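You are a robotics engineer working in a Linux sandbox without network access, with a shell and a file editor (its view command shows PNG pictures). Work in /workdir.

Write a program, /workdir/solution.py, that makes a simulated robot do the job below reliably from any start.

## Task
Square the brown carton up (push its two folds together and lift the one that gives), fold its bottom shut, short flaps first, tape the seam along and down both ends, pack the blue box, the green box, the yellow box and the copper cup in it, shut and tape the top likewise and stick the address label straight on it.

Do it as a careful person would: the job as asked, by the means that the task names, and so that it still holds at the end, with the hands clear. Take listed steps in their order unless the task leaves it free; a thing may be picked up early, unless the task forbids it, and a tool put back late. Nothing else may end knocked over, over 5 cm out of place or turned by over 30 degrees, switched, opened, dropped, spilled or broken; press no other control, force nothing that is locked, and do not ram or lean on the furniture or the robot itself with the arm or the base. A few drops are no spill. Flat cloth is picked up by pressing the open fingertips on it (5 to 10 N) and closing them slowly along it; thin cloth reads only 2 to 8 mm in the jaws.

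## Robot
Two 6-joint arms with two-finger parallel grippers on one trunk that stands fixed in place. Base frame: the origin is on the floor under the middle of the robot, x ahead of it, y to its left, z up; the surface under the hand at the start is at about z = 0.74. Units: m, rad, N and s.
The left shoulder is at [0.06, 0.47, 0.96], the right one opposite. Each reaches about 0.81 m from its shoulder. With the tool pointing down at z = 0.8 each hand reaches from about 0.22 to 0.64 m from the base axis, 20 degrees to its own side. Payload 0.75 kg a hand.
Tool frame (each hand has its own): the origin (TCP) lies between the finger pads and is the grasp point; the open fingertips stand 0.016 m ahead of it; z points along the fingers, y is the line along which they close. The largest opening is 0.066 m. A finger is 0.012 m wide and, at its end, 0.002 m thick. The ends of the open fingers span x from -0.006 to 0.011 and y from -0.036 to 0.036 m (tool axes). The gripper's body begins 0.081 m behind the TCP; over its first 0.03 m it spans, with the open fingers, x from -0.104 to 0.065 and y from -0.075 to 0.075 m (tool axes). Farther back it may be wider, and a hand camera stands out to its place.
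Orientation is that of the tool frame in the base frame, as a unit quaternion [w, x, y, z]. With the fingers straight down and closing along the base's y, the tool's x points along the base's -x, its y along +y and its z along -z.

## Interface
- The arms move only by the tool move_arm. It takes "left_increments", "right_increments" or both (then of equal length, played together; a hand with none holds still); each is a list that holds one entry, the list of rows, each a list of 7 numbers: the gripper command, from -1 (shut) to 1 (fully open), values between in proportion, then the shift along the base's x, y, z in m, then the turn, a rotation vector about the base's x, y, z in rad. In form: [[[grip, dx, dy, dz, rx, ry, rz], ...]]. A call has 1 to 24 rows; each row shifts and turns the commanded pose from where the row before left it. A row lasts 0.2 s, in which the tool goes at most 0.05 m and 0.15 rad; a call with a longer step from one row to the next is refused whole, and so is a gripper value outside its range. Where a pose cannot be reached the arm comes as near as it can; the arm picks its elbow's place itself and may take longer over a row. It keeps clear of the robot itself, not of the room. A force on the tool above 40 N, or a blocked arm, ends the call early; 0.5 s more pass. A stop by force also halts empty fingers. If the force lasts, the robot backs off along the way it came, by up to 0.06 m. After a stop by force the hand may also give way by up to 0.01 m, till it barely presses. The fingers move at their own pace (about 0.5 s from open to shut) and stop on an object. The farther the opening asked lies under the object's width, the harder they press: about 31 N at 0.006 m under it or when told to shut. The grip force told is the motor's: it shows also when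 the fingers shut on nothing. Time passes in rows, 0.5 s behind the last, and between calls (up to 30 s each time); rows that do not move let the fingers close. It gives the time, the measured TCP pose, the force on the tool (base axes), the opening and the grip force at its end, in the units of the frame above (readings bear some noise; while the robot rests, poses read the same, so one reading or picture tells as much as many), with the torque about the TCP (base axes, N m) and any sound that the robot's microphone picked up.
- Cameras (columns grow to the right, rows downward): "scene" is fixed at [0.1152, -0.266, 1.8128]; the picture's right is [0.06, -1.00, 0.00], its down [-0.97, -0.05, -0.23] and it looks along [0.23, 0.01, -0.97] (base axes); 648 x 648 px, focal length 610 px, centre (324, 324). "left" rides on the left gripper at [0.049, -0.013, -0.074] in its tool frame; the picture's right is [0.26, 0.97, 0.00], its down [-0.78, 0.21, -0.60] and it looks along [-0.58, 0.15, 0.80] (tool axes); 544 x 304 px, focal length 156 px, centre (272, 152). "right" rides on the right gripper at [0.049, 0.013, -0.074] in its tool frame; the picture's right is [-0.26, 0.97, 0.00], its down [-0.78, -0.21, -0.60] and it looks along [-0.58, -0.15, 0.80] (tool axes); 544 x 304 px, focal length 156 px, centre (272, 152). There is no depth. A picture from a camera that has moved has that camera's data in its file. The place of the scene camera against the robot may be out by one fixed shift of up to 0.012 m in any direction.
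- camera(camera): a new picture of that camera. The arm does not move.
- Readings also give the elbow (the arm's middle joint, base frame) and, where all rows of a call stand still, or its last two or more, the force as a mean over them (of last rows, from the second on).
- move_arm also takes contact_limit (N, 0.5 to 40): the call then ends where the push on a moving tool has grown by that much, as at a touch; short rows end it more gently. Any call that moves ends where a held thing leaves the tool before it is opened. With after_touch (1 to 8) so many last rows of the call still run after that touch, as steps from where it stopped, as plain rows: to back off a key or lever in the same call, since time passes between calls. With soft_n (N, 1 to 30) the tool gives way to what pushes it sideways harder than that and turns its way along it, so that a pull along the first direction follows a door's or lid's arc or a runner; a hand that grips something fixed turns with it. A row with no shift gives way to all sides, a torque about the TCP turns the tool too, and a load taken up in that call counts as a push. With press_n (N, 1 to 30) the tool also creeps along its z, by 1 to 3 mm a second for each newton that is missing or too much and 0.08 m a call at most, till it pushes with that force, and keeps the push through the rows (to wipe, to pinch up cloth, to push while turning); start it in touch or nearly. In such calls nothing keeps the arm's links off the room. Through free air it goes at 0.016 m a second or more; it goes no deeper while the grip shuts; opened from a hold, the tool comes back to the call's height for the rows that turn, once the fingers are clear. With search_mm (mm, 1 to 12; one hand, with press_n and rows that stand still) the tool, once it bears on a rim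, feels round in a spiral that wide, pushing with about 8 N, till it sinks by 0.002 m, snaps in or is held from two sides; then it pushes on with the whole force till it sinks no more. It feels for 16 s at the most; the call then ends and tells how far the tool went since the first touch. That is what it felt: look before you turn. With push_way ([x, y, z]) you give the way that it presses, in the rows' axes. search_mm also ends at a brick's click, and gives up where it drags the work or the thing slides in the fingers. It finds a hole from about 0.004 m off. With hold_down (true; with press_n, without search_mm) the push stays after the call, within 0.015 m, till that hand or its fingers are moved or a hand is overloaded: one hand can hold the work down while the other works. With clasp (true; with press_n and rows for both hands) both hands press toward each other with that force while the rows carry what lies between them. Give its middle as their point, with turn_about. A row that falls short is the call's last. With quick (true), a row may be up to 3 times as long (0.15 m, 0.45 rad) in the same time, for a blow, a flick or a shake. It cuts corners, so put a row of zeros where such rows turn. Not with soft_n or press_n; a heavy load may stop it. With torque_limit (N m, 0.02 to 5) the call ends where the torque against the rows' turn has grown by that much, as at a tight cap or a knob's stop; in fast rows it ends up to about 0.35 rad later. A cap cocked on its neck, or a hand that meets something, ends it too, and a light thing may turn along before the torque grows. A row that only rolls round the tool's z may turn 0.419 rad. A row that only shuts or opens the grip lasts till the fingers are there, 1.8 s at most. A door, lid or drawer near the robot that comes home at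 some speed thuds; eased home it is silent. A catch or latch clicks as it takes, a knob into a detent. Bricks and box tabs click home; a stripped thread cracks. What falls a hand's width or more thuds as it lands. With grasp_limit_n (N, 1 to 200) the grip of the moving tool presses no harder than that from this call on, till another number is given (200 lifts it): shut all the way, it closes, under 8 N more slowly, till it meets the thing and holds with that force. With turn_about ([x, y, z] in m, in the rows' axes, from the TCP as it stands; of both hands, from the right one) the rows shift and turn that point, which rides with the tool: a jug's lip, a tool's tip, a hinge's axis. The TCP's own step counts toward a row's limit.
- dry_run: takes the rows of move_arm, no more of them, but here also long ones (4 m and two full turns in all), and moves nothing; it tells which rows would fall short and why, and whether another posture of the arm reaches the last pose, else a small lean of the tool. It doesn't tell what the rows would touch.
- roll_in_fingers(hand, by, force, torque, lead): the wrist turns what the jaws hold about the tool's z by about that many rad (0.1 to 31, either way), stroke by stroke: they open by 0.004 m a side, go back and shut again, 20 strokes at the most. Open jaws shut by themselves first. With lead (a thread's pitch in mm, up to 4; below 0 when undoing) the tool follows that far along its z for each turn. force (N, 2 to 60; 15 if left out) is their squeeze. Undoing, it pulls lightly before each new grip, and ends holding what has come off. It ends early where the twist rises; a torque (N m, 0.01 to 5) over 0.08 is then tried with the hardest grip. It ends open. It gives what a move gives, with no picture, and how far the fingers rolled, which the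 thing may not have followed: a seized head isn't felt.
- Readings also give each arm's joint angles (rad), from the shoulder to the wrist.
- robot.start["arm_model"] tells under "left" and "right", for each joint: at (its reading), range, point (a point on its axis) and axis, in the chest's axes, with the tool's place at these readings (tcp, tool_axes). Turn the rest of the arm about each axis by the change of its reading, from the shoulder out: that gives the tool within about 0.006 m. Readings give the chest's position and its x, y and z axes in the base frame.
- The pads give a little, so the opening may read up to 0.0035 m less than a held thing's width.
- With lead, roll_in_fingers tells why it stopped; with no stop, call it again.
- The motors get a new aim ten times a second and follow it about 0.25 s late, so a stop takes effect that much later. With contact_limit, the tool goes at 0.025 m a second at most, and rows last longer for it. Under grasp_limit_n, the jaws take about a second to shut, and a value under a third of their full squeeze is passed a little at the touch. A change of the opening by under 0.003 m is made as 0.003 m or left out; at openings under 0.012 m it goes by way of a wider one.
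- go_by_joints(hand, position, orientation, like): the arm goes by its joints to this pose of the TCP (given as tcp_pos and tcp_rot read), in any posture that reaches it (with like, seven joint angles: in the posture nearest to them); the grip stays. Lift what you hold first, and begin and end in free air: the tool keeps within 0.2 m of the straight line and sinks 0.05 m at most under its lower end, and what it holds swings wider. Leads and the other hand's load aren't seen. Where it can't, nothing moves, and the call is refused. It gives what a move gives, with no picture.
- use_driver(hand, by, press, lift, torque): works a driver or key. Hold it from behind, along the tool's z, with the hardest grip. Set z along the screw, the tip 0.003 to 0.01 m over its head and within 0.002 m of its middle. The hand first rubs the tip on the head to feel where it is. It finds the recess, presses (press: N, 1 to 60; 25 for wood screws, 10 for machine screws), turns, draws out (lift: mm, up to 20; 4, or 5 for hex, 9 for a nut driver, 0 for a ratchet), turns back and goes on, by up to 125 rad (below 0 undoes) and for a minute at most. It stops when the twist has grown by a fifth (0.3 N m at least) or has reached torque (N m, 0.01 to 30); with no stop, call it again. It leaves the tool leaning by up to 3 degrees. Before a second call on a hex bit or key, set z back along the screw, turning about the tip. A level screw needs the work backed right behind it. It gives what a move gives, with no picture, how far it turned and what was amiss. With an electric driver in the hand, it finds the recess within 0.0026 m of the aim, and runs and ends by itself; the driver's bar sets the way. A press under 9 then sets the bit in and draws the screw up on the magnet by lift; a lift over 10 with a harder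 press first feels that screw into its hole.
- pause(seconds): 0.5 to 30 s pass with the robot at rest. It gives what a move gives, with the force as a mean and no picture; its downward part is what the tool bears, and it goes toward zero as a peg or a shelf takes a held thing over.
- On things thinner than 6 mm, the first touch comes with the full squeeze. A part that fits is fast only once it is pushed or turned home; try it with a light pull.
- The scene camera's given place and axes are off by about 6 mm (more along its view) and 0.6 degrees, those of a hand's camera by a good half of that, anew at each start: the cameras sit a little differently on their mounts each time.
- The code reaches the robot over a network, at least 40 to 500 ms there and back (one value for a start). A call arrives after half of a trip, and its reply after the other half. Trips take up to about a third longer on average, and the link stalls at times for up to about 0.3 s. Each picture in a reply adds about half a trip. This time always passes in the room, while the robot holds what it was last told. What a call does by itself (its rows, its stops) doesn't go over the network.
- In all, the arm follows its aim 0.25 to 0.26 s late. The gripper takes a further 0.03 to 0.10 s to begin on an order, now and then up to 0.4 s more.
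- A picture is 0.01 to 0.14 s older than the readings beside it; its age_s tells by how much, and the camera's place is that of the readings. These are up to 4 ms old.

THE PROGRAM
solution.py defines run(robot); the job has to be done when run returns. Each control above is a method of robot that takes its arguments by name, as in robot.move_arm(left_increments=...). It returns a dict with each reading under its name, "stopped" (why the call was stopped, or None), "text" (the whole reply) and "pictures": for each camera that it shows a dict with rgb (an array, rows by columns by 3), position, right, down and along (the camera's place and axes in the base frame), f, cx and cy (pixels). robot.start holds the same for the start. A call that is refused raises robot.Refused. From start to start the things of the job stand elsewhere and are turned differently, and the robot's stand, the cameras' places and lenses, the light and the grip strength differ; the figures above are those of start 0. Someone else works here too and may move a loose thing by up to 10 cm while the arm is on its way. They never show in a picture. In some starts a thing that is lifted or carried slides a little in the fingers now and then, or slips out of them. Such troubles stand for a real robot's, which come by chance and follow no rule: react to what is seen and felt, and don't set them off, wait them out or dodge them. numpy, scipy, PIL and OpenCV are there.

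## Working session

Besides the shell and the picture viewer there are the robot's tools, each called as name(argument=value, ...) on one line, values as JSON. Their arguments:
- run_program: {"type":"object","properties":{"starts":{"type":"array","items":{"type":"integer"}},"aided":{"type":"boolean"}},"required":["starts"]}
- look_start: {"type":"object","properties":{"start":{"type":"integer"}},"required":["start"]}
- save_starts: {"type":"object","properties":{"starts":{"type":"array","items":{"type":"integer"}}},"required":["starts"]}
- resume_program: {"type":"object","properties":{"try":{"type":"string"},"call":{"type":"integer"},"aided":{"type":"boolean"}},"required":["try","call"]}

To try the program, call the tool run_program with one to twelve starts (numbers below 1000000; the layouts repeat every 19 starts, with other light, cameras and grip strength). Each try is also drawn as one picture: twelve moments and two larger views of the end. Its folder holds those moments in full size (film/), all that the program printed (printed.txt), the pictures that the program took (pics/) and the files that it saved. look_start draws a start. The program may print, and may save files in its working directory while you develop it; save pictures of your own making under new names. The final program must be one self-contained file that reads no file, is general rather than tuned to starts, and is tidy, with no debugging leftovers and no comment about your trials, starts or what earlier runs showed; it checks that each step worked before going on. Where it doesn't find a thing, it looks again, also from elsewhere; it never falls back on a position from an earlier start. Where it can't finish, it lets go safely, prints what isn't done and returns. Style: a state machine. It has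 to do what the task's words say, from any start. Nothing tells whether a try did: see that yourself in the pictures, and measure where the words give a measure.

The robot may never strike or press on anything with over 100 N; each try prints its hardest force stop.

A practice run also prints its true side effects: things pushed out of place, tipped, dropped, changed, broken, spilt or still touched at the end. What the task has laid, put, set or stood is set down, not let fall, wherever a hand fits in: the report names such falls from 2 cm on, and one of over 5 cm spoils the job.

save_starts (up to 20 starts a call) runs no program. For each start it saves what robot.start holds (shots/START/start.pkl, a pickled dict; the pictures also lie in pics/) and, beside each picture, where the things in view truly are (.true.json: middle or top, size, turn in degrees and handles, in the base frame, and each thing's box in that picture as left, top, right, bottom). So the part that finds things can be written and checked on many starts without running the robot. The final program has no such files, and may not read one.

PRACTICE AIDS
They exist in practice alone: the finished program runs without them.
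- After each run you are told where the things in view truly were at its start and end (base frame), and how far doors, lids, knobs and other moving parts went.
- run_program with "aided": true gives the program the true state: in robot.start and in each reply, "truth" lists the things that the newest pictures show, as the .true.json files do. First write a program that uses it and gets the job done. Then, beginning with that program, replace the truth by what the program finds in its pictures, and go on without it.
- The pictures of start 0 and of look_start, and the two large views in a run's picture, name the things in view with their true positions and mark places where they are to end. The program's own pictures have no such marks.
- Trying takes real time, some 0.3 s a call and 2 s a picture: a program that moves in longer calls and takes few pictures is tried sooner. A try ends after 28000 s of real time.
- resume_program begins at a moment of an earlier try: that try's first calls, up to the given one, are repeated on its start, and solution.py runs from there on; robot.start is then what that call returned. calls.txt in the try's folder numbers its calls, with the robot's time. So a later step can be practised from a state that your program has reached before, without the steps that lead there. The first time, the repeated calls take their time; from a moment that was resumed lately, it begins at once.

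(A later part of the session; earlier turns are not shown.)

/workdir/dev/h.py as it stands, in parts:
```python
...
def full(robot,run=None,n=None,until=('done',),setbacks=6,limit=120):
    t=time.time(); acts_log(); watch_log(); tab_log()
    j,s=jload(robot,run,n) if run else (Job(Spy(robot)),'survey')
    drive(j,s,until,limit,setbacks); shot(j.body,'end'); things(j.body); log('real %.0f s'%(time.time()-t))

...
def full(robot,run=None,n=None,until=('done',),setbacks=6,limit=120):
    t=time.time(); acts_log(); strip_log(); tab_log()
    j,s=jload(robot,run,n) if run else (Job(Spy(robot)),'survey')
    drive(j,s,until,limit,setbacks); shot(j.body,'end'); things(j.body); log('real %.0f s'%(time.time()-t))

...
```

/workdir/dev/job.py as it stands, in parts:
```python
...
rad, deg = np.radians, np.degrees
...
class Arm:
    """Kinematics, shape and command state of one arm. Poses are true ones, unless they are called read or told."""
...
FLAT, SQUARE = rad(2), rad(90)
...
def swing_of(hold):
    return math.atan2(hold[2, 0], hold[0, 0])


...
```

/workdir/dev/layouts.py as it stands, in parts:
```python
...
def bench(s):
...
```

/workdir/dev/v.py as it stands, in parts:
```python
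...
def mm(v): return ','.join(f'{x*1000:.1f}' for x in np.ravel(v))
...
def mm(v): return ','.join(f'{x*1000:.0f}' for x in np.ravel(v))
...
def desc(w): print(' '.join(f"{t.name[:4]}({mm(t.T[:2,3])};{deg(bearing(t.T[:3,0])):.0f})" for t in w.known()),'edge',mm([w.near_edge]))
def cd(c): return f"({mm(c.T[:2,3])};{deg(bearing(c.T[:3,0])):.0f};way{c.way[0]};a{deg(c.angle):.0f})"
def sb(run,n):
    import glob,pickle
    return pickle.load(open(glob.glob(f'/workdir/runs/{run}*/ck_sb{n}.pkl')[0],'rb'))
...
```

```bash
cd /workdir; ls runs/162_start106/pics | grep right.png | awk -F_ '{printf "%s ",$1}' | cut -c1-300; echo; cat > /tmp/a.py <<'EOF'
from v import *
Arm.route_failed=False
j,n,truth,views=sb('162_start106',764)
print([v.camera.name for v in views], mm(truth['red tape gun']['centre']) if 'red tape gun' in truth else None, j.body.right.width, deg(swing_of(j.bench.gun.hold)))
EOF
tools/py /tmp/a.py; sed -n 49,56p dev/v.py | cut -c1-200
```

```text
000 014 018 023 027 031 034 039 043 048 055 1025 1287 1316 1318 1368 1394 1396 1445 1472 1474 1518 1546 1548 1718 1726 1732 1738 1742 1746 1750 1764 1771 1775 1779 1783 1792 1796 1800 1804 1808 1816 1823 1836 1863 1885 1895 1901 1907 1911 1915 1920 1932 1938 1942 1946 1950 1959 1963 1967 1971 1975 1

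def sb(run,n):
    import glob,pickle
    return pickle.load(open(glob.glob(f'/workdir/runs/{run}*/ck_sb{n}.pkl')[0],'rb'))
def ctruth(truth): return [(k[13:],mm(t['centre']),t.get('yaw'),t.get('tilt')) for k,t in truth.items() if k=='brown carton' or 'wall' in k]Traceback (most recent call last):
  File "/tmp/a.py", line 4, in <module>
    print([v.camera.name for v in views], mm(truth['red tape gun']['centre']) if 'red tape gun' in truth else None, j.body.right.width, deg(swing_of(j.bench.gun.hold)))
           ^^^^^^^^
AttributeError: 'tuple' object has no attribute 'camera'
```

View /workdir/runs/162_start106/p_sv764.png

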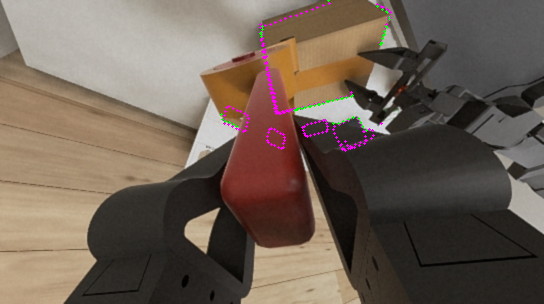

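```bash
cd /workdir
cat > solution.py <<'EOF'
import sys; sys.path.insert(0,'/workdir/dev')
from h import *
def run(robot): full(robot,setbacks=5)
EOF
```

```text
(no output)
```

run_program(starts=[115,116,117,118,119,120,121,122,124,126,128,129], aided=true)

```text
start 115: the program ran to its end; ended at 2406 s after 1635 calls; force stops 0; side effects: none; picture: runs/168_start115/film.png
truly, at the start (base frame, m): brown carton middle [0.391, -0.144, 0.742], turned -94.0 degrees; blue box middle [0.536, 0.044, 0.756], turned 167.0 degrees; brown carton inside top [0.346, -0.14, 0.818], turned -94.0 degrees; green box middle [0.357, 0.03, 0.754], turned -36.0 degrees; yellow box middle [0.37, 0.273, 0.752], turned 140.0 degrees; copper cup middle [0.389, 0.16, 0.761], turned -117.0 degrees; address label middle [0.531, 0.205, 0.815], turned -77.0 degrees; label feeder middle [0.556, 0.211, 0.777], turned -77.0 degrees; brown carton left bottom flap middle [0.309, -0.102, 0.748], turned to 0.0 degrees (shut 90.0, open 0.0); brown carton front bottom flap middle [0.302, -0.137, 0.742], turned to 0.0 degrees (shut 90.0, open 0.0); brown carton left wall middle [0.393, -0.109, 0.748], turned to 2.0 degrees (shut 90.0, open 0.0); brown carton back bottom flap middle [0.291, -0.286, 0.751], turned to 0.0 degrees (shut 90.0, open 0.0); brown carton left top flap middle [0.478, -0.115, 0.748], turned to 0.0 degrees (shut 90.0, open 0.0); brown carton back wall middle [0.38, -0.293, 0.751], turned to 178.0 degrees (shut 90.0, open 0.0); brown carton front top flap middle [0.479, -0.15, 0.742], turned to 0.0 degrees (shut 90.0, open 0.0); brown carton back top flap middle [0.468, -0.3, 0.751], turned to 0.0 degrees (shut 90.0, open 0.0)
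truly, at the end (base frame, m): brown carton middle [0.434, -0.128, 0.792], turned -36.0 degrees; address label middle [0.405, -0.169, 0.845], turned -127.0 degrees
truly, parts that move: brown carton left bottom flap turns from 90 (shut) to 0 (open) degrees: 0 at the start, 0 to 150.4 on the way, 89.7 at the end; brown carton front bottom flap turns from 90 (shut) to 0 (open) degrees: 0 at the start, -1.2 to 90.3 on the way, 89.9 at the end; brown carton left wall turns from 90 (shut) to 0 (open) degrees: 2 at the start, 2 to 135 on the way, 89 at the end; brown carton back bottom flap turns from 90 (shut) to 0 (open) degrees: 0 at the start, -10.8 to 90.3 on the way, 90 at the end; brown carton left top flap turns from 90 (shut) to 0 (open) degrees: 0 at the start, 0 to 150.3 on the way, 90 at the end; brown carton back wall turns from 90 (shut) to 0 (open) degrees: 178 at the start, 45 to 178 on the way, 91 at the end; brown carton front top flap turns from 90 (shut) to 0 (open) degrees: 0 at the start, -6.6 to 90.3 on the way, 90.3 at the end; brown carton back top flap turns from 90 (shut) to 0 (open) degrees: 0 at the start, -2.7 to 90.3 on the way, 89.8 at the end

start 116: the program ran to its end; ended at 1028 s after 775 calls; force stops 0; side effects: none; picture: runs/168_start116/film.png
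truly, at the start (base frame, m): brown carton middle [0.42, -0.125, 0.742], turned -90.0 degrees; blue box middle [0.539, 0.047, 0.756], turned -13.0 degrees; brown carton inside top [0.375, -0.125, 0.818], turned -90.0 degrees; green box middle [0.354, 0.036, 0.754], turned -15.0 degrees; yellow box middle [0.414, 0.164, 0.752], turned -107.0 degrees; copper cup middle [0.351, 0.262, 0.761], turned -135.0 degrees; address label middle [0.52, 0.185, 0.815], turned -90.0 degrees; brown carton left bottom flap middle [0.335, -0.09, 0.748], turned to 0.0 degrees (shut 90.0, open 0.0); brown carton front bottom flap middle [0.331, -0.125, 0.742], turned to 0.0 degrees (shut 90.0, open 0.0); brown carton left wall middle [0.42, -0.09, 0.748], turned to 2.0 degrees (shut 90.0, open 0.0); brown carton back bottom flap middle [0.331, -0.275, 0.751], turned to 0.0 degrees (shut 90.0, open 0.0); brown carton back wall middle [0.42, -0.275, 0.751], turned to 178.0 degrees (shut 90.0, open 0.0); brown carton left top flap middle [0.505, -0.09, 0.748], turned to 0.0 degrees (shut 90.0, open 0.0); brown carton front top flap middle [0.509, -0.125, 0.742], turned to 0.0 degrees (shut 90.0, open 0.0); brown carton back top flap middle [0.509, -0.275, 0.751], turned to 0.0 degrees (shut 90.0, open 0.0); label feeder middle [0.546, 0.185, 0.777], turned -90.0 degrees
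truly, at the end (base frame, m): brown carton middle [0.408, -0.123, 0.792], turned -3.0 degrees; blue box middle [0.38, 0.396, 0.756], turned -150.0 degrees; brown carton inside top [0.403, -0.2, 0.748], turned -3.0 degrees; green box middle [0.313, 0.161, 0.754], turned -180.0 degrees; yellow box middle [0.414, 0.164, 0.752], turned -107.0 degrees; copper cup middle [0.351, 0.262, 0.761], turned -135.0 degrees; address label middle [0.52, 0.185, 0.815], turned -90.0 degrees; label feeder middle [0.546, 0.185, 0.777], turned -90.0 degrees; brown carton back top flap middle [0.405, -0.275, 0.882], turned to 1.2 degrees (shut 90.0, open 0.0); red tape gun middle [0.449, -0.496, 0.769], turned 11.0 degrees
truly, parts that move: brown carton left bottom flap turns from 90 (shut) to 0 (open) degrees: 0 at the start, 0 to 152.9 on the way, 89.7 at the end; brown carton front bottom flap turns from 90 (shut) to 0 (open) degrees: 0 at the start, -1.1 to 90.3 on the way, 89.9 at the end; brown carton left wall turns from 90 (shut) to 0 (open) degrees: 2 at the start, 2 to 135 on the way, 87.4 at the end; brown carton back bottom flap turns from 90 (shut) to 0 (open) degrees: 0 at the start, -11.1 to 90.3 on the way, 89.7 at the end; brown carton back wall turns from 90 (shut) to 0 (open) degrees: 178 at the start, 45 to 178 on the way, 92.6 at the end; brown carton left top flap turns from 90 (shut) to 0 (open) degrees: 0 at the start, 0 to 0 on the way, 0 at the end; brown carton front top flap turns from 90 (shut) to 0 (open) degrees: 0 at the start, -9.1 to 7.2 on the way, -1.4 at the end; brown carton back top flap turns from 90 (shut) to 0 (open) degrees: 0 at the start, -0.1 to 4.6 on the way, 1.2 at the end

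start 117: the program ran to its end; ended at 1965 s after 1528 calls; force stops 0; side effects: none; picture: runs/168_start117/film.png
truly, at the start (base frame, m): blue box middle [0.496, 0.051, 0.756], turned -140.0 degrees; brown carton inside top [0.327, -0.157, 0.818], turned -79.0 degrees; green box middle [0.275, 0.031, 0.754], turned 141.0 degrees; yellow box middle [0.396, 0.179, 0.752], turned 0.0 degrees; copper cup middle [0.271, 0.133, 0.761], turned -138.0 degrees; address label middle [0.504, 0.215, 0.815], turned -77.0 degrees; brown carton left bottom flap middle [0.28, -0.13, 0.748], turned to 0.0 degrees (shut 90.0, open 0.0); brown carton front bottom flap middle [0.283, -0.165, 0.742], turned to 0.0 degrees (shut 90.0, open 0.0); brown carton left wall middle [0.364, -0.114, 0.748], turned to 2.0 degrees (shut 90.0, open 0.0); brown carton left top flap middle [0.447, -0.097, 0.748], turned to 0.0 degrees (shut 90.0, open 0.0); brown carton back bottom flap middle [0.313, -0.312, 0.751], turned to 0.0 degrees (shut 90.0, open 0.0); brown carton front top flap middle [0.458, -0.131, 0.742], turned to 0.0 degrees (shut 90.0, open 0.0); brown carton back wall middle [0.4, -0.295, 0.751], turned to 178.0 degrees (shut 90.0, open 0.0); label feeder middle [0.529, 0.221, 0.777], turned -77.0 degrees; brown carton back top flap middle [0.487, -0.278, 0.751], turned to 0.0 degrees (shut 90.0, open 0.0)
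truly, at the end (base frame, m): brown carton middle [0.414, -0.178, 0.792], turned -40.0 degrees; address label middle [0.384, -0.213, 0.845], turned -131.0 degrees; brown carton back top flap middle [0.339, -0.266, 0.843], turned to 89.9 degrees (shut 90.0, open 0.0); brown carton back wall middle [0.315, -0.295, 0.792], turned to 90.2 degrees (shut 90.0, open 0.0); red tape gun middle [0.441, -0.511, 0.769], turned 17.0 degrees
truly, parts that move: brown carton left bottom flap turns from 90 (shut) to 0 (open) degrees: 0 at the start, 0 to 151.1 on the way, 89.7 at the end; brown carton front bottom flap turns from 90 (shut) to 0 (open) degrees: 0 at the start, -0.3 to 90.3 on the way, 90 at the end; brown carton left wall turns from 90 (shut) to 0 (open) degrees: 2 at the start, 2 to 135 on the way, 89.8 at the end; brown carton left top flap turns from 90 (shut) to 0 (open) degrees: 0 at the start, 0 to 151.8 on the way, 90 at the end; brown carton back bottom flap turns from 90 (shut) to 0 (open) degrees: 0 at the start, -10.5 to 90.3 on the way, 90 at the end; brown carton front top flap turns from 90 (shut) to 0 (open) degrees: 0 at the start, -8.7 to 90.3 on the way, 90.3 at the end; brown carton back wall turns from 90 (shut) to 0 (open) degrees: 178 at the start, 45 to 178 on the way, 90.2 at the end; brown carton back top flap turns from 90 (shut) to 0 (open) degrees: 0 at the start, -2.9 to 90.3 on the way, 89.9 at the end

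start 118: the program ran to its end; ended at 2348 s after 1555 calls; force stops 0; side effects: none; picture: runs/168_start118/film.png
truly, at the start (base frame, m): brown carton middle [0.329, -0.165, 0.742], turned -85.0 degrees; blue box middle [0.546, -0.085, 0.756], turned -82.0 degrees; brown carton inside top [0.285, -0.169, 0.818], turned -85.0 degrees; green box middle [0.438, 0.057, 0.754], turned 76.0 degrees; yellow box middle [0.325, 0.272, 0.752], turned 68.0 degrees; copper cup middle [0.283, 0.028, 0.761], turned -85.0 degrees; address label middle [0.563, 0.154, 0.815], turned -69.0 degrees; brown carton left wall middle [0.326, -0.13, 0.748], turned to 2.0 degrees (shut 90.0, open 0.0); brown carton left top flap middle [0.411, -0.123, 0.748], turned to 0.0 degrees (shut 90.0, open 0.0); brown carton front top flap middle [0.418, -0.158, 0.742], turned to 0.0 degrees (shut 90.0, open 0.0); brown carton back wall middle [0.342, -0.315, 0.751], turned to 178.0 degrees (shut 90.0, open 0.0); brown carton back top flap middle [0.43, -0.307, 0.751], turned to 0.0 degrees (shut 90.0, open 0.0); brown carton left bottom flap middle [0.242, -0.137, 0.748], turned to 0.0 degrees (shut 90.0, open 0.0); brown carton front bottom flap middle [0.241, -0.173, 0.742], turned to 0.0 degrees (shut 90.0, open 0.0); brown carton back bottom flap middle [0.253, -0.322, 0.751], turned to 0.0 degrees (shut 90.0, open 0.0); label feeder middle [0.587, 0.163, 0.777], turned -69.0 degrees
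truly, at the end (base frame, m): brown carton middle [0.445, -0.117, 0.792], turned -35.0 degrees; address label middle [0.414, -0.159, 0.846], turned -126.0 degrees; red tape gun middle [0.422, -0.456, 0.769], turned 16.0 degrees
truly, parts that move: brown carton left wall turns from 90 (shut) to 0 (open) degrees: 2 at the start, 2 to 135 on the way, 89.1 at the end; brown carton left top flap turns from 90 (shut) to 0 (open) degrees: 0 at the start, 0 to 150.4 on the way, 90 at the end; brown carton front top flap turns from 90 (shut) to 0 (open) degrees: 0 at the start, -5.8 to 90.3 on the way, 90.3 at the end; brown carton back wall turns from 90 (shut) to 0 (open) degrees: 178 at the start, 45 to 178 on the way, 90.9 at the end; brown carton back top flap turns from 90 (shut) to 0 (open) degrees: 0 at the start, -2.9 to 90.3 on the way, 89.8 at the end; brown carton left bottom flap turns from 90 (shut) to 0 (open) degrees: 0 at the start, 0 to 152.1 on the way, 89.7 at the end; brown carton front bottom flap turns from 90 (shut) to 0 (open) degrees: 0 at the start, -1.4 to 90.3 on the way, 89.8 at the end; brown carton back bottom flap turns from 90 (shut) to 0 (open) degrees: 0 at the start, -4.7 to 90.3 on the way, 90 at the end

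start 119: the program ran to its end; ended at 1909 s after 1478 calls; force stops 0; side effects: none; picture: runs/168_start119/film.png
truly, at the start (base frame, m): brown carton middle [0.388, -0.102, 0.742], turned -83.0 degrees; blue box middle [0.302, 0.337, 0.756], turned -96.0 degrees; brown carton inside top [0.343, -0.107, 0.818], turned -83.0 degrees; green box middle [0.367, 0.07, 0.754], turned 172.0 degrees; yellow box middle [0.415, 0.248, 0.752], turned -93.0 degrees; copper cup middle [0.297, 0.196, 0.761], turned -71.0 degrees; address label middle [0.52, 0.185, 0.815], turned -56.0 degrees; brown carton left bottom flap middle [0.299, -0.078, 0.748], turned to 0.0 degrees (shut 90.0, open 0.0); brown carton front bottom flap middle [0.299, -0.113, 0.742], turned to 0.0 degrees (shut 90.0, open 0.0); label feeder middle [0.541, 0.199, 0.777], turned -56.0 degrees; brown carton left wall middle [0.383, -0.067, 0.748], turned to 2.0 degrees (shut 90.0, open 0.0); brown carton back bottom flap middle [0.319, -0.262, 0.751], turned to 0.0 degrees (shut 90.0, open 0.0); brown carton back wall middle [0.407, -0.25, 0.751], turned to 178.0 degrees (shut 90.0, open 0.0); brown carton left top flap middle [0.467, -0.056, 0.748], turned to 0.0 degrees (shut 90.0, open 0.0); brown carton front top flap middle [0.476, -0.09, 0.742], turned to 0.0 degrees (shut 90.0, open 0.0); brown carton back top flap middle [0.495, -0.239, 0.751], turned to 0.0 degrees (shut 90.0, open 0.0)
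truly, at the end (base frame, m): brown carton middle [0.415, -0.126, 0.792], turned -36.0 degrees; address label middle [0.385, -0.164, 0.845], turned -126.0 degrees; red tape gun middle [0.352, -0.449, 0.769], turned 18.0 degrees
truly, parts that move: brown carton left bottom flap turns from 90 (shut) to 0 (open) degrees: 0 at the start, 0 to 150.4 on the way, 89.7 at the end; brown carton front bottom flap turns from 90 (shut) to 0 (open) degrees: 0 at the start, -2.3 to 90.3 on the way, 90 at the end; brown carton left wall turns from 90 (shut) to 0 (open) degrees: 2 at the start, 2 to 135 on the way, 89.4 at the end; brown carton back bottom flap turns from 90 (shut) to 0 (open) degrees: 0 at the start, -10.7 to 90.3 on the way, 90 at the end; brown carton back wall turns from 90 (shut) to 0 (open) degrees: 178 at the start, 45 to 178 on the way, 90.6 at the end; brown carton left top flap turns from 90 (shut) to 0 (open) degrees: 0 at the start, 0 to 150.3 on the way, 90 at the end; brown carton front top flap turns from 90 (shut) to 0 (open) degrees: 0 at the start, -9.2 to 90.3 on the way, 90.3 at the end; brown carton back top flap turns from 90 (shut) to 0 (open) degrees: 0 at the start, -2.5 to 90.3 on the way, 89.9 at the end

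start 120: the program ran to its end; ended at 334 s after 107 calls; force stops 0; side effects: none; picture: runs/168_start120/film.png
truly, at the start (base frame, m): brown carton middle [0.404, -0.076, 0.742], turned -85.0 degrees; blue box middle [0.508, 0.162, 0.756], turned -2.0 degrees; brown carton inside top [0.359, -0.08, 0.818], turned -85.0 degrees; green box middle [0.279, 0.096, 0.754], turned -139.0 degrees; yellow box middle [0.394, 0.172, 0.752], turned 152.0 degrees; copper cup middle [0.222, 0.193, 0.761], turned -90.0 degrees; address label middle [0.4, 0.306, 0.815], turned -93.0 degrees; label feeder middle [0.426, 0.305, 0.777], turned -93.0 degrees; brown carton left bottom flap middle [0.316, -0.048, 0.748], turned to 0.0 degrees (shut 90.0, open 0.0); brown carton front bottom flap middle [0.315, -0.083, 0.742], turned to 0.0 degrees (shut 90.0, open 0.0); brown carton left wall middle [0.401, -0.041, 0.748], turned to 2.0 degrees (shut 90.0, open 0.0); brown carton left top flap middle [0.486, -0.034, 0.748], turned to 0.0 degrees (shut 90.0, open 0.0); brown carton back bottom flap middle [0.328, -0.233, 0.751], turned to 0.0 degrees (shut 90.0, open 0.0); brown carton front top flap middle [0.492, -0.069, 0.742], turned to 0.0 degrees (shut 90.0, open 0.0); brown carton back wall middle [0.416, -0.225, 0.751], turned to 178.0 degrees (shut 90.0, open 0.0); brown carton back top flap middle [0.505, -0.218, 0.751], turned to 0.0 degrees (shut 90.0, open 0.0)
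truly, at the end (base frame, m): brown carton middle [0.404, -0.076, 0.742], turned -85.0 degrees; blue box middle [0.508, 0.162, 0.756], turned -2.0 degrees; brown carton inside top [0.359, -0.08, 0.818], turned -85.0 degrees; green box middle [0.279, 0.096, 0.754], turned -139.0 degrees; yellow box middle [0.394, 0.172, 0.752], turned 152.0 degrees; copper cup middle [0.222, 0.193, 0.761], turned -90.0 degrees; address label middle [0.4, 0.306, 0.815], turned -93.0 degrees; red tape gun middle [0.375, -0.423, 0.769], turned 1.0 degrees
truly, parts that move: brown carton left bottom flap turns from 90 (shut) to 0 (open) degrees: 0 at the start, 0 to 0 on the way, 0 at the end; brown carton front bottom flap turns from 90 (shut) to 0 (open) degrees: 0 at the start, 0 to 0 on the way, 0 at the end; brown carton left wall turns from 90 (shut) to 0 (open) degrees: 2 at the start, 2 to 2 on the way, 2 at the end; brown carton left top flap turns from 90 (shut) to 0 (open) degrees: 0 at the start, 0 to 0 on the way, 0 at the end; brown carton back bottom flap turns from 90 (shut) to 0 (open) degrees: 0 at the start, 0 to 0 on the way, 0 at the end; brown carton front top flap turns from 90 (shut) to 0 (open) degrees: 0 at the start, 0 to 0 on the way, 0 at the end; brown carton back wall turns from 90 (shut) to 0 (open) degrees: 178 at the start, 178 to 178 on the way, 178 at the end; brown carton back top flap turns from 90 (shut) to 0 (open) degrees: 0 at the start, 0 to 0 on the way, 0 at the end

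start 121: the program ran to its end; ended at 1073 s after 715 calls; force stops 0; side effects: none; picture: runs/168_start121/film.png
truly, at the start (base frame, m): brown carton middle [0.378, -0.188, 0.742], turned -98.0 degrees; blue box middle [0.615, -0.047, 0.756], turned -94.0 degrees; brown carton inside top [0.334, -0.182, 0.818], turned -98.0 degrees; green box middle [0.524, 0.226, 0.754], turned 71.0 degrees; yellow box middle [0.277, 0.112, 0.752], turned -110.0 degrees; copper cup middle [0.335, 0.193, 0.761], turned 165.0 degrees; address label middle [0.414, 0.024, 0.815], turned -56.0 degrees; label feeder middle [0.435, 0.039, 0.777], turned -56.0 degrees; brown carton left wall middle [0.384, -0.153, 0.748], turned to 2.0 degrees (shut 90.0, open 0.0); brown carton left bottom flap middle [0.299, -0.141, 0.748], turned to 0.0 degrees (shut 90.0, open 0.0); brown carton front bottom flap middle [0.291, -0.175, 0.742], turned to 0.0 degrees (shut 90.0, open 0.0); brown carton back wall middle [0.357, -0.336, 0.751], turned to 178.0 degrees (shut 90.0, open 0.0); brown carton back bottom flap middle [0.269, -0.324, 0.751], turned to 0.0 degrees (shut 90.0, open 0.0); brown carton left top flap middle [0.468, -0.165, 0.748], turned to 0.0 degrees (shut 90.0, open 0.0); brown carton front top flap middle [0.466, -0.201, 0.742], turned to 0.0 degrees (shut 90.0, open 0.0); brown carton back top flap middle [0.445, -0.349, 0.751], turned to 0.0 degrees (shut 90.0, open 0.0)
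truly, at the end (base frame, m): brown carton middle [0.427, -0.12, 0.792], turned -5.0 degrees; blue box middle [0.553, -0.033, 0.756], turned -115.0 degrees; brown carton inside top [0.42, -0.196, 0.748], turned -5.0 degrees; green box middle [0.524, 0.226, 0.754], turned 71.0 degrees; yellow box middle [0.277, 0.112, 0.752], turned -110.0 degrees; copper cup middle [0.335, 0.193, 0.761], turned 165.0 degrees; address label middle [0.414, 0.024, 0.815], turned -56.0 degrees; brown carton back top flap middle [0.417, -0.272, 0.882], turned to 1.2 degrees (shut 90.0, open 0.0); red tape gun middle [0.443, -0.577, 0.769], turned -33.0 degrees
truly, parts that move: brown carton left wall turns from 90 (shut) to 0 (open) degrees: 2 at the start, 2 to 135 on the way, 88.6 at the end; brown carton left bottom flap turns from 90 (shut) to 0 (open) degrees: 0 at the start, 0 to 152.3 on the way, 89.7 at the end; brown carton front bottom flap turns from 90 (shut) to 0 (open) degrees: 0 at the start, 0 to 90.3 on the way, 90 at the end; brown carton back wall turns from 90 (shut) to 0 (open) degrees: 178 at the start, 45 to 178 on the way, 91.4 at the end; brown carton back bottom flap turns from 90 (shut) to 0 (open) degrees: 0 at the start, -6.4 to 90.4 on the way, 89.7 at the end; brown carton left top flap turns from 90 (shut) to 0 (open) degrees: 0 at the start, 0 to 4.7 on the way, 0.9 at the end; brown carton front top flap turns from 90 (shut) to 0 (open) degrees: 0 at the start, -8.9 to 9.7 on the way, -1.4 at the end; brown carton back top flap turns from 90 (shut) to 0 (open) degrees: 0 at the start, -1.7 to 2.3 on the way, 1.2 at the end

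start 122: the program ran to its end; ended at 2325 s after 1524 calls; force stops 0; side effects: none; picture: runs/168_start122/film.png
truly, at the start (base frame, m): brown carton middle [0.37, -0.125, 0.742], turned -90.0 degrees; blue box middle [0.53, 0.05, 0.756], turned -163.0 degrees; brown carton inside top [0.325, -0.125, 0.818], turned -90.0 degrees; green box middle [0.344, 0.05, 0.754], turned -70.0 degrees; yellow box middle [0.251, 0.037, 0.752], turned 107.0 degrees; copper cup middle [0.315, 0.197, 0.761], turned -57.0 degrees; address label middle [0.47, 0.185, 0.815], turned -90.0 degrees; brown carton back wall middle [0.37, -0.275, 0.751], turned to 178.0 degrees (shut 90.0, open 0.0); brown carton back bottom flap middle [0.281, -0.275, 0.751], turned to 0.0 degrees (shut 90.0, open 0.0); brown carton back top flap middle [0.459, -0.275, 0.751], turned to 0.0 degrees (shut 90.0, open 0.0); brown carton left wall middle [0.37, -0.09, 0.748], turned to 2.0 degrees (shut 90.0, open 0.0); brown carton front bottom flap middle [0.281, -0.125, 0.742], turned to 0.0 degrees (shut 90.0, open 0.0); brown carton front top flap middle [0.459, -0.125, 0.742], turned to 0.0 degrees (shut 90.0, open 0.0); brown carton left bottom flap middle [0.285, -0.09, 0.748], turned to 0.0 degrees (shut 90.0, open 0.0); brown carton left top flap middle [0.455, -0.09, 0.748], turned to 0.0 degrees (shut 90.0, open 0.0); label feeder middle [0.496, 0.185, 0.777], turned -90.0 degrees
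truly, at the end (base frame, m): brown carton middle [0.442, -0.123, 0.792], turned -34.0 degrees; address label middle [0.415, -0.165, 0.845], turned -125.0 degrees; red tape gun middle [0.401, -0.508, 0.769], turned 3.0 degrees
truly, parts that move: brown carton back wall turns from 90 (shut) to 0 (open) degrees: 178 at the start, 45 to 178 on the way, 91.2 at the end; brown carton back bottom flap turns from 90 (shut) to 0 (open) degrees: 0 at the start, -8.7 to 90.3 on the way, 90 at the end; brown carton back top flap turns from 90 (shut) to 0 (open) degrees: 0 at the start, -4.4 to 90.3 on the way, 90 at the end; brown carton left wall turns from 90 (shut) to 0 (open) degrees: 2 at the start, 2 to 135 on the way, 88.8 at the end; brown carton front bottom flap turns from 90 (shut) to 0 (open) degrees: 0 at the start, -1.7 to 90.3 on the way, 89.9 at the end; brown carton front top flap turns from 90 (shut) to 0 (open) degrees: 0 at the start, -9.2 to 90.3 on the way, 90.3 at the end; brown carton left bottom flap turns from 90 (shut) to 0 (open) degrees: 0 at the start, 0 to 150.8 on the way, 89.7 at the end; brown carton left top flap turns from 90 (shut) to 0 (open) degrees: 0 at the start, 0 to 151.3 on the way, 90 at the end

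start 124: the program ran to its end; ended at 2299 s after 1481 calls; force stops 0; side effects: none; picture: runs/168_start124/film.png
truly, at the start (base frame, m): brown carton middle [0.37, -0.125, 0.742], turned -90.0 degrees; blue box middle [0.52, 0.035, 0.756], turned -175.0 degrees; brown carton inside top [0.325, -0.125, 0.818], turned -90.0 degrees; green box middle [0.258, 0.043, 0.754], turned -105.0 degrees; yellow box middle [0.422, 0.041, 0.752], turned 67.0 degrees; copper cup middle [0.274, 0.194, 0.761], turned -23.0 degrees; address label middle [0.47, 0.185, 0.815], turned -90.0 degrees; brown carton back wall middle [0.37, -0.275, 0.751], turned to 178.0 degrees (shut 90.0, open 0.0); brown carton back bottom flap middle [0.281, -0.275, 0.751], turned to 0.0 degrees (shut 90.0, open 0.0); label feeder middle [0.496, 0.185, 0.777], turned -90.0 degrees; brown carton back top flap middle [0.459, -0.275, 0.751], turned to 0.0 degrees (shut 90.0, open 0.0); brown carton left wall middle [0.37, -0.09, 0.748], turned to 2.0 degrees (shut 90.0, open 0.0); brown carton front bottom flap middle [0.281, -0.125, 0.742], turned to 0.0 degrees (shut 90.0, open 0.0); brown carton front top flap middle [0.459, -0.125, 0.742], turned to 0.0 degrees (shut 90.0, open 0.0); brown carton left bottom flap middle [0.285, -0.09, 0.748], turned to 0.0 degrees (shut 90.0, open 0.0); brown carton left top flap middle [0.455, -0.09, 0.748], turned to 0.0 degrees (shut 90.0, open 0.0)
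truly, at the end (base frame, m): brown carton middle [0.439, -0.129, 0.792], turned -37.0 degrees; address label middle [0.41, -0.168, 0.845], turned -127.0 degrees; red tape gun middle [0.405, -0.503, 0.769], turned 6.0 degrees
truly, parts that move: brown carton back wall turns from 90 (shut) to 0 (open) degrees: 178 at the start, 45 to 178 on the way, 90.6 at the end; brown carton back bottom flap turns from 90 (shut) to 0 (open) degrees: 0 at the start, -9 to 90.4 on the way, 90 at the end; brown carton back top flap turns from 90 (shut) to 0 (open) degrees: 0 at the start, -1.4 to 90.3 on the way, 89.8 at the end; brown carton left wall turns from 90 (shut) to 0 (open) degrees: 2 at the start, 2 to 135 on the way, 89.4 at the end; brown carton front bottom flap turns from 90 (shut) to 0 (open) degrees: 0 at the start, -0.1 to 90.4 on the way, 89.9 at the end; brown carton front top flap turns from 90 (shut) to 0 (open) degrees: 0 at the start, -6.7 to 90.3 on the way, 90.3 at the end; brown carton left bottom flap turns from 90 (shut) to 0 (open) degrees: 0 at the start, 0 to 150.7 on the way, 89.7 at the end; brown carton left top flap turns from 90 (shut) to 0 (open) degrees: 0 at the start, 0 to 149.9 on the way, 90 at the end

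start 126: the program ran to its end; ended at 2407 s after 1602 calls; force stops 0; side effects: none; picture: runs/168_start126/film.png
truly, at the start (base frame, m): brown carton middle [0.324, -0.21, 0.742], turned -83.0 degrees; blue box middle [0.406, -0.032, 0.756], turned -15.0 degrees; brown carton inside top [0.28, -0.216, 0.818], turned -83.0 degrees; green box middle [0.276, -0.026, 0.754], turned 15.0 degrees; yellow box middle [0.541, -0.006, 0.752], turned -147.0 degrees; copper cup middle [0.266, 0.07, 0.761], turned -95.0 degrees; address label middle [0.438, 0.145, 0.815], turned -76.0 degrees; label feeder middle [0.464, 0.152, 0.777], turned -76.0 degrees; brown carton back top flap middle [0.432, -0.347, 0.751], turned to 0.0 degrees (shut 90.0, open 0.0); brown carton back wall middle [0.344, -0.359, 0.751], turned to 178.0 degrees (shut 90.0, open 0.0); red tape gun middle [0.401, -0.55, 0.769], turned 24.0 degrees; brown carton back bottom flap middle [0.256, -0.37, 0.751], turned to 0.0 degrees (shut 90.0, open 0.0); brown carton left top flap middle [0.404, -0.164, 0.748], turned to 0.0 degrees (shut 90.0, open 0.0); brown carton left wall middle [0.319, -0.175, 0.748], turned to 2.0 degrees (shut 90.0, open 0.0); brown carton front top flap middle [0.412, -0.198, 0.742], turned to 0.0 degrees (shut 90.0, open 0.0); brown carton left bottom flap middle [0.235, -0.186, 0.748], turned to 0.0 degrees (shut 90.0, open 0.0)
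truly, at the end (base frame, m): brown carton middle [0.442, -0.127, 0.792], turned -36.0 degrees; address label middle [0.412, -0.168, 0.845], turned -127.0 degrees; red tape gun middle [0.409, -0.548, 0.769], turned 24.0 degrees
truly, parts that move: brown carton back top flap turns from 90 (shut) to 0 (open) degrees: 0 at the start, -2.5 to 90.3 on the way, 90 at the end; brown carton back wall turns from 90 (shut) to 0 (open) degrees: 178 at the start, 45 to 178 on the way, 90.8 at the end; brown carton back bottom flap turns from 90 (shut) to 0 (open) degrees: 0 at the start, -6.2 to 90.3 on the way, 89.9 at the end; brown carton left top flap turns from 90 (shut) to 0 (open) degrees: 0 at the start, -1.5 to 151 on the way, 89.9 at the end; brown carton left wall turns from 90 (shut) to 0 (open) degrees: 2 at the start, 2 to 135 on the way, 89.2 at the end; brown carton front top flap turns from 90 (shut) to 0 (open) degrees: 0 at the start, -5.3 to 90.3 on the way, 90.3 at the end; brown carton left bottom flap turns from 90 (shut) to 0 (open) degrees: 0 at the start, 0 to 151.9 on the way, 89.7 at the end; brown carton front bottom flap turns from 90 (shut) to 0 (open) degrees: 0 at the start, -0.8 to 90.3 on the way, 89.9 at the end

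start 128: the program ran to its end; ended at 747 s after 526 calls; force stops 0; side effects: spares tape gun is still touched; picture: runs/168_start128/film.png
truly, at the start (base frame, m): brown carton middle [0.335, -0.159, 0.742], turned -84.0 degrees; blue box middle [0.512, 0.01, 0.756], turned -86.0 degrees; brown carton inside top [0.291, -0.163, 0.818], turned -84.0 degrees; green box middle [0.403, 0.06, 0.754], turned -164.0 degrees; yellow box middle [0.307, 0.078, 0.752], turned 20.0 degrees; copper cup middle [0.438, 0.188, 0.761], turned -155.0 degrees; address label middle [0.541, 0.169, 0.815], turned -101.0 degrees; brown carton left bottom flap middle [0.247, -0.132, 0.748], turned to 0.0 degrees (shut 90.0, open 0.0); label feeder middle [0.567, 0.164, 0.777], turned -101.0 degrees; brown carton left wall middle [0.332, -0.124, 0.748], turned to 2.0 degrees (shut 90.0, open 0.0); brown carton front bottom flap middle [0.247, -0.168, 0.742], turned to 0.0 degrees (shut 90.0, open 0.0); brown carton left top flap middle [0.416, -0.115, 0.748], turned to 0.0 degrees (shut 90.0, open 0.0); brown carton front top flap middle [0.423, -0.15, 0.742], turned to 0.0 degrees (shut 90.0, open 0.0); brown carton back bottom flap middle [0.261, -0.317, 0.751], turned to 0.0 degrees (shut 90.0, open 0.0); brown carton back wall middle [0.35, -0.308, 0.751], turned to 178.0 degrees (shut 90.0, open 0.0); brown carton back top flap middle [0.438, -0.299, 0.751], turned to 0.0 degrees (shut 90.0, open 0.0)
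truly, at the end (base frame, m): brown carton middle [0.301, -0.25, 0.866], turned -40.0 degrees; blue box middle [0.311, 0.184, 0.756], turned 179.0 degrees; brown carton inside top [0.35, -0.191, 0.911], turned -40.0 degrees; green box middle [0.403, 0.06, 0.754], turned -164.0 degrees; yellow box middle [0.338, 0.278, 0.752], turned 0.0 degrees; copper cup middle [0.438, 0.188, 0.761], turned -155.0 degrees; address label middle [0.541, 0.169, 0.815], turned -101.0 degrees; red tape gun middle [0.421, -0.486, 0.959], turned 12.0 degrees; brown carton right bottom flap middle [0.408, -0.238, 0.914], turned to 88.3 degrees (shut 90.0, open 0.0); brown carton right wall middle [0.437, -0.263, 0.866], turned to 89.0 degrees (shut 90.0, open 0.0); brown carton front bottom flap middle [0.321, -0.227, 0.94], turned to 53.3 degrees (shut 90.0, open 0.0); brown carton back bottom flap middle [0.382, -0.157, 0.94], turned to 53.3 degrees (shut 90.0, open 0.0); brown carton right top flap middle [0.437, -0.263, 0.782], turned to -0.0 degrees (shut 90.0, open 0.0); brown carton front top flap middle [0.301, -0.25, 0.778], turned to -0.3 degrees (shut 90.0, open 0.0); brown carton left bottom flap middle [0.294, -0.145, 0.915], turned to 87.9 degrees (shut 90.0, open 0.0); leaflet middle [0.712, -0.362, 0.873], turned -86.0 degrees
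truly, parts that move: brown carton left bottom flap turns from 90 (shut) to 0 (open) degrees: 0 at the start, 0 to 151.2 on the way, 87.9 at the end; brown carton left wall turns from 90 (shut) to 0 (open) degrees: 2 at the start, 2 to 135 on the way, 89 at the end; brown carton front bottom flap turns from 90 (shut) to 0 (open) degrees: 0 at the start, -1.3 to 90.3 on the way, 53.3 at the end; brown carton left top flap turns from 90 (shut) to 0 (open) degrees: 0 at the start, 0 to 0 on the way, 0 at the end; brown carton front top flap turns from 90 (shut) to 0 (open) degrees: 0 at the start, -0.4 to 6.2 on the way, -0.3 at the end; brown carton back bottom flap turns from 90 (shut) to 0 (open) degrees: 0 at the start, -7.3 to 90.3 on the way, 53.3 at the end; brown carton back wall turns from 90 (shut) to 0 (open) degrees: 178 at the start, 45 to 178 on the way, 91 at the end; brown carton back top flap turns from 90 (shut) to 0 (open) degrees: 0 at the start, 0 to 3 on the way, 2.5 at the end

start 129: the program ran to its end; ended at 479 s after 271 calls; force stops 0; side effects: none; picture: runs/168_start129/film.png
truly, at the start (base frame, m): brown carton middle [0.34, -0.086, 0.742], turned -80.0 degrees; blue box middle [0.519, 0.067, 0.756], turned -102.0 degrees; brown carton inside top [0.296, -0.094, 0.818], turned -80.0 degrees; green box middle [0.366, 0.306, 0.754], turned -122.0 degrees; yellow box middle [0.42, 0.118, 0.752], turned 38.0 degrees; copper cup middle [0.288, 0.179, 0.761], turned -69.0 degrees; address label middle [0.478, 0.24, 0.815], turned -90.0 degrees; brown carton back wall middle [0.366, -0.234, 0.751], turned to 178.0 degrees (shut 90.0, open 0.0); brown carton back top flap middle [0.454, -0.219, 0.751],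 turned to 0.0 degrees (shut 90.0, open 0.0); brown carton front top flap middle [0.428, -0.071, 0.742], turned to 0.0 degrees (shut 90.0, open 0.0); brown carton left top flap middle [0.418, -0.037, 0.748], turned to 0.0 degrees (shut 90.0, open 0.0); brown carton left wall middle [0.334, -0.052, 0.748], turned to 2.0 degrees (shut 90.0, open 0.0); label feeder middle [0.504, 0.239, 0.777], turned -90.0 degrees; brown carton back bottom flap middle [0.279, -0.249, 0.751], turned to 0.0 degrees (shut 90.0, open 0.0); brown carton front bottom flap middle [0.253, -0.102, 0.742], turned to 0.0 degrees (shut 90.0, open 0.0); brown carton left bottom flap middle [0.251, -0.066, 0.748], turned to 0.0 degrees (shut 90.0, open 0.0)
truly, at the end (base frame, m): blue box middle [0.519, 0.067, 0.756], turned -102.0 degrees; green box middle [0.366, 0.306, 0.754], turned -122.0 degrees; yellow box middle [0.296, 0.228, 0.752], turned -1.0 degrees; copper cup middle [0.273, 0.349, 0.761], turned -82.0 degrees; address label middle [0.478, 0.24, 0.815], turned -90.0 degrees
truly, parts that move: brown carton back wall turns from 90 (shut) to 0 (open) degrees: 178 at the start, 45 to 178 on the way, 87.1 at the end; brown carton back top flap turns from 90 (shut) to 0 (open) degrees: 0 at the start, 0 to 0 on the way, 0 at the end; brown carton front top flap turns from 90 (shut) to 0 (open) degrees: 0 at the start, 0 to 0.1 on the way, 0.1 at the end; brown carton left top flap turns from 90 (shut) to 0 (open) degrees: 0 at the start, 0 to 0 on the way, 0 at the end; brown carton left wall turns from 90 (shut) to 0 (open) degrees: 2 at the start, 2 to 135 on the way, 92.9 at the end; brown carton back bottom flap turns from 90 (shut) to 0 (open) degrees: 0 at the start, 0 to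 0 on the way, 0 at the end; brown carton front bottom flap turns from 90 (shut) to 0 (open) degrees: 0 at the start, 0 to 0.7 on the way, 0.7 at the end; brown carton left bottom flap turns from 90 (shut) to 0 (open) degrees: 0 at the start, 0 to 0 on the way, 0 at the end
```

```bash
cd /workdir; for d in runs/168*; do echo "== $(basename $d) tape x$(grep -c '^[0-9]* tape$' $d/log.txt) $(grep -h 'END' $d/log.txt | cut -d' ' -f1-3)"; grep "SETBACK\|Error\|recover failed\|heard.*\(thud\|crack\|tear\|clatter\)" $d/log.txt | cut -c1-150; done
```

```text
== 168_start115 tape x3 1634 END done
  SETBACK 1019 the yellow box is not where it was ['pack', 'pack', 'pack', 'transfer', 'g', 'take', 'look_closely']
== 168_start116 tape x1 774 END pack
  SETBACK 707 the blue box is not between the fingers ['pack', 'pack', 'pack', 'transfer', 'g', 'take', 'check_hold']
  SETBACK 721 the blue box is not where it was ['pack', 'pack', 'pack', 'transfer', 'g', 'take', 'look_closely']
  SETBACK 739 the blue box is not between the fingers ['pack', 'pack', 'pack', 'transfer', 'g', 'take', 'check_hold']
  SETBACK 753 the blue box is not where it was ['pack', 'pack', 'pack', 'transfer', 'g', 'take', 'look_closely']
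  SETBACK 773 the blue box is not between the fingers ['pack', 'pack', 'pack', 'transfer', 'g', 'take', 'check_hold']
== 168_start117 tape x2 1526 END done
  SETBACK 999 the copper cup is not where it was ['pack', 'pack', 'pack', 'g', 'take', 'look_closely']
== 168_start118 tape x2 1553 END done
== 168_start119 tape x2 1477 END done
  SETBACK 128 the green box is not between the fingers ['square', 'store_one', '<genexpr>', 'transfer', 'g', 'take', 'check_hold']
== 168_start120 tape x0 106 END square
  SETBACK 89 there is no room to square the carton ['square']
  SETBACK 93 there is no room to square the carton ['square']
  SETBACK 97 there is no room to square the carton ['square']
  SETBACK 101 there is no room to square the carton ['square']
  SETBACK 105 there is no room to square the carton ['square']
== 168_start121 tape x1 714 END pack
  SETBACK 697 there is no way to move the blue box ['pack', 'pack', 'pack', 'make_room']
  SETBACK 701 there is no way to move the blue box ['pack', 'pack', 'pack', 'make_room']
  SETBACK 705 there is no way to move the blue box ['pack', 'pack', 'pack', 'make_room']
  SETBACK 709 there is no way to move the blue box ['pack', 'pack', 'pack', 'make_room']
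  SETBACK 713 there is no way to move the blue box ['pack', 'pack', 'pack', 'make_room']
== 168_start122 tape x2 1523 END done
  SETBACK 979 the copper cup is not where it was ['pack', 'pack', 'pack', 'transfer', 'g', 'take', 'look_closely']
== 168_start124 tape x2 1480 END done
== 168_start126 tape x2 1600 END done
  SETBACK 968 a move was stopped ['pack', 'pack', 'pack', 'transfer', 'g', 'take', 'go']
== 168_start128 tape x1 525 END return_gun
  SETBACK 488 the tape has parted ['tape', 'up_the_wall', 'twist_on', 'rips']
  SETBACK 504 the tape gun is not seen in the hand ['return_gun', 'lay_gun', 'watch_gun']
  SETBACK 511 the tape gun is not seen in the hand ['return_gun', 'lay_gun', 'watch_gun']
  SETBACK 517 the tape gun is not seen in the hand ['return_gun', 'lay_gun', 'watch_gun']
  SETBACK 524 the tape gun is not seen in the hand ['return_gun', 'lay_gun', 'watch_gun']
== 168_start129 tape x0 270 END fold_short
  SETBACK 253 there is no way to move the blue box ['fold_short', 'bring', 'clear_one', 'make_room']
  SETBACK 257 there is no way to move the blue box ['fold_short', 'bring', 'clear_one', 'make_room']
  SETBACK 261 there is no way to move the blue box ['fold_short', 'bring', 'clear_one', 'make_room']
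  SETBACK 265 there is no way to move the blue box ['fold_short', 'bring', 'clear_one', 'make_room']
  SETBACK 269 there is no way to move the blue box ['fold_short', 'bring', 'clear_one', 'make_room']
```

```bash
cd /workdir
cat > /tmp/a.py <<'EOF'
from v import *
for r,n in (('168_start120',89),('168_start121',697),('168_start129',253),('168_start116',707)):
    j,_,truth,views=sb(r,n); w=j.bench; print(r,cd(w.carton),end=' '); desc(w); print('   spots y max',mm([w.spots[:,1].max()]),'offs',ff(deg(w.body.left.offsets)),'|',ff(deg(w.body.right.offsets)),mm(w.eye))
EOF
tools/py /tmp/a.py; grep "  > \|seen" runs/168_start116/log.txt | sed -n '1,6p;$p' | cut -c1-120; grep -A12 "^68[0-9] pack\|^69[0-9] pack" runs/168_start116/log.txt | head -12 | cut -c1-200; grep "  > " runs/168_start121/log.txt runs/168_start129/log.txt | cut -d'>' -f2 | tr '\n' ';'; cat src/70_packing.py
```

```text
168_start120 (405,-74;-85;way90;a2) cart(405,-74;-85) labe(424,309;178) tape(429,-414;69) blue(508,165;-1) gree(279,98;41) yell(393,175;153) copp(430,-410;1) leaf(632,-90;9) edge 192
    89 seen C(422,-126) y-90 r90 a2/2 s0,0,0,0 l0,0,0,0 [] err cart(2,-1;-0)
  > 89 take left blue box
    124 seen C(422,-126) y-90 r90 a2/2 s0,0,0,0 l0,0,0,0 [] err cart(2,-1;-0)
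  > 124 take left green box
    153 seen C(422,-126) y-90 r90 a2/2 s0,0,0,0 l0,0,0,0 [] err cart(2,-1;-0)
  > 153 raise_walls
  > 762 take left blue box
692 pack
    699 seen C(405,-201) y-4 r180 a87/87 s90,90,0,0 l90,90,1,-1 [kb90 fb90 lb90 rb90] err cart(1,-1;-1)
  > 699 take left blue box
  SETBACK 707 the blue box is not between the fingers ['pack', 'pack', 'pack', 'transfer', 'g', 'take', 'check_hold']
713 pack
    716 seen C(405,-201) y-4 r180 a87/[] s90,90,0,0 l90,90,1,-1 [] err cart(1,-1;-1)
  > 716 take left blue box
  SETBACK 721 the blue box is not where it was ['pack', 'pack', 'pack', 'transfer', 'g', 'take', 'look_closely']
727 pack
    730 seen C(404,-201) y-4 r180 a87/[] s90,90,0,0 l90,90,1,-1 [] err cart(1,-1;-1)
  > 730 take left blue box
  SETBACK 739 the blue box is not between the fingers ['pack', 'pack', 'pack', 'transfer', 'g', 'take', 'check_hold']
 120 take right blue box; 147 slide right carton; 165 slide right carton; 181 raise_walls; 268 pinch_and_lead right; 346 pinch_and_lead right; 576 clasp_and_lead; 661 pinch_and_lead right; 98 take left copper cup; 120 take left yellow box; 146 slide right carton; 165 raise_walls;# ---------------------------------------------------------------- packing

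FLOOR = TABLE + 0.0068
# The hand fits into the carton only leaning, and with its fingertips no lower than this over the floor.
PACKING_TILT, PACKING_HEIGHT, PACKING_ACROSS = rad(23), 0.037, 0.038
# Beside the carton there has to be room in which the right arm can take an item.
PACKING_LEFTMOST = -0.165
# The long wall that the hand leans towards, and the places along the carton at which an item goes down and stays.
# On its way between them the green box sweeps the blue one to the end, where the hand cannot reach.
SLOTS = {"blue box": (1, 0.029, 0.029), "green box": (1, -0.029, 0.031), "yellow box": (1, -0.027, -0.027), "copper cup": (-1, -0.023, -0.023)}


def packing_grips(item):
    """Tool poses in the item's frame. A box is held by one end, so that the other can reach down to the floor."""
    point, pitch = vec(0, 0, item.half[2] - 0.009), 0.0
    if not item.round:
        point = vec(item.half[0] * 0.62, 0, item.half[2] - 0.012)
        along, up = point[[0, 2]] + item.half[[0, 2]]
        pitch = math.asin(PACKING_HEIGHT / math.hypot(along, up)) - math.atan2(up, along)
    return np.array([planar(0, 0, azimuth, 0) @ tips_at(point, leaning(X, PACKING_TILT - pitch)) for azimuth in azimuths(item)])


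def packing_frame(carton):
    """Frame on the carton's floor with x along the seam and y away from the right arm."""
    return planar(*carton.seam_frame[:2, 3], wrap(bearing(carton.T[:3, 0]) + rad(30), math.pi) - rad(30), FLOOR)


def plan_packing(arm, item, carton, solids):
    """How the item, held in a packing grip, is lowered into the carton, makes room there and comes to its place."""
    frame, (side, enter, rest) = packing_frame(carton), SLOTS[item.name]

    def tool(along, height):
        point = vec(along, side * (PACKING_ACROSS - 0.25 * max(height - 0.06, 0)), PACKING_HEIGHT + height)
        return frame @ tips_at(point, leaning(Y * side, PACKING_TILT))

    path = [tool(enter / 3, 0.165), tool(enter / 3, 0.045), tool(enter, 0.038), tool(enter, 0.009),
            tool(rest, 0.007), tool(rest, 0), tool(rest / 2, 0.045), tool(0, 0.165)]
    return arm.choose([path], 0, solids, ways=(False,))


def packing_grip(arm, item, T, solids):
    """The grip in which the arm can take the item at the pose T to pack it, or None."""
    grips = packing_grips(item)
    choice = arm.choose(descents(T @ grips), 0, solids, open_for(item), ways=(False,))
    return grips[choice.index] if choice and choice.score > 0.5 else None


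def is_packed(bench, view, item):
    """Whether the item is seen in the carton, or was put there and is not seen elsewhere."""
    frame = packing_frame(bench.carton)
    if not bench.locate(item, view):
        floor = view.project(apply(frame, np.stack(np.mgrid[-0.1:0.1:CELL, -0.065:0.065:CELL, 0.02:0.021], -1)[:, :, 0]))
        hue = sample(view.hsv[..., 0], floor)
        if (sample(view.mask(item.tint), floor) * (np.abs(hue - np.median(hue)) > 7)).sum() > 15:
            return True
    return (np.abs(apply(np.linalg.inv(frame), item.T[:3, 3])[:2]) < (HALF_LENGTH, HALF_WIDTH)).all()


def pack(bench, item):
    """Take one step towards having the item in the carton."""
    body, arm, carton, solids = bench.body, bench.body.right, bench.carton, bench.solids(item)
    grip = packing_grip(arm, item, item.T, solids)
    if grip is None:
        handy = (T for T in free_places(bench, item, vec(0.34, -0.03, 0))
                 if all(packing_grip(arm, item, moved(T, Y * shift), solids) is not None for shift in (0.012, -0.005)))
        if not transfer(bench, item, handy):
            make_room(bench, item, [(planar(0.34, -0.03, 0), vec(0.08, 0.06, 0.05))])
        return
    choice = plan_packing(arm, item, carton, bench.solids(carton, item))
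    take(bench, arm, item, grip, False)
    body.travel(arm, choice.joints[0], solids, gently=True)
    body.go({arm: choice.poses[0]}, fix=2, within=0.002)
    for T in choice.poses[1:5]:
        body.go({arm: T}, pace=0.008, fix=2, within=0.0015)
    set_down(body, arm, item, choice.poses[5])
    item.T = choice.poses[5] @ np.linalg.inv(grip)
    for T in choice.poses[6:]:
        body.go({arm: T}, pace=0.012, fix=1, within=0.002)Traceback (most recent call last):
  File "/tmp/a.py", line 3, in <module>
    j,_,truth,views=sb(r,n); w=j.bench; print(r,cd(w.carton),end=' '); desc(w); print('   spots y max',mm([w.spots[:,1].max()]),'offs',ff(deg(w.body.left.offsets)),'|',ff(deg(w.body.right.offsets)),mm(w.eye))
                                                                                                                                       ^^
NameError: name 'ff' is not defined
```

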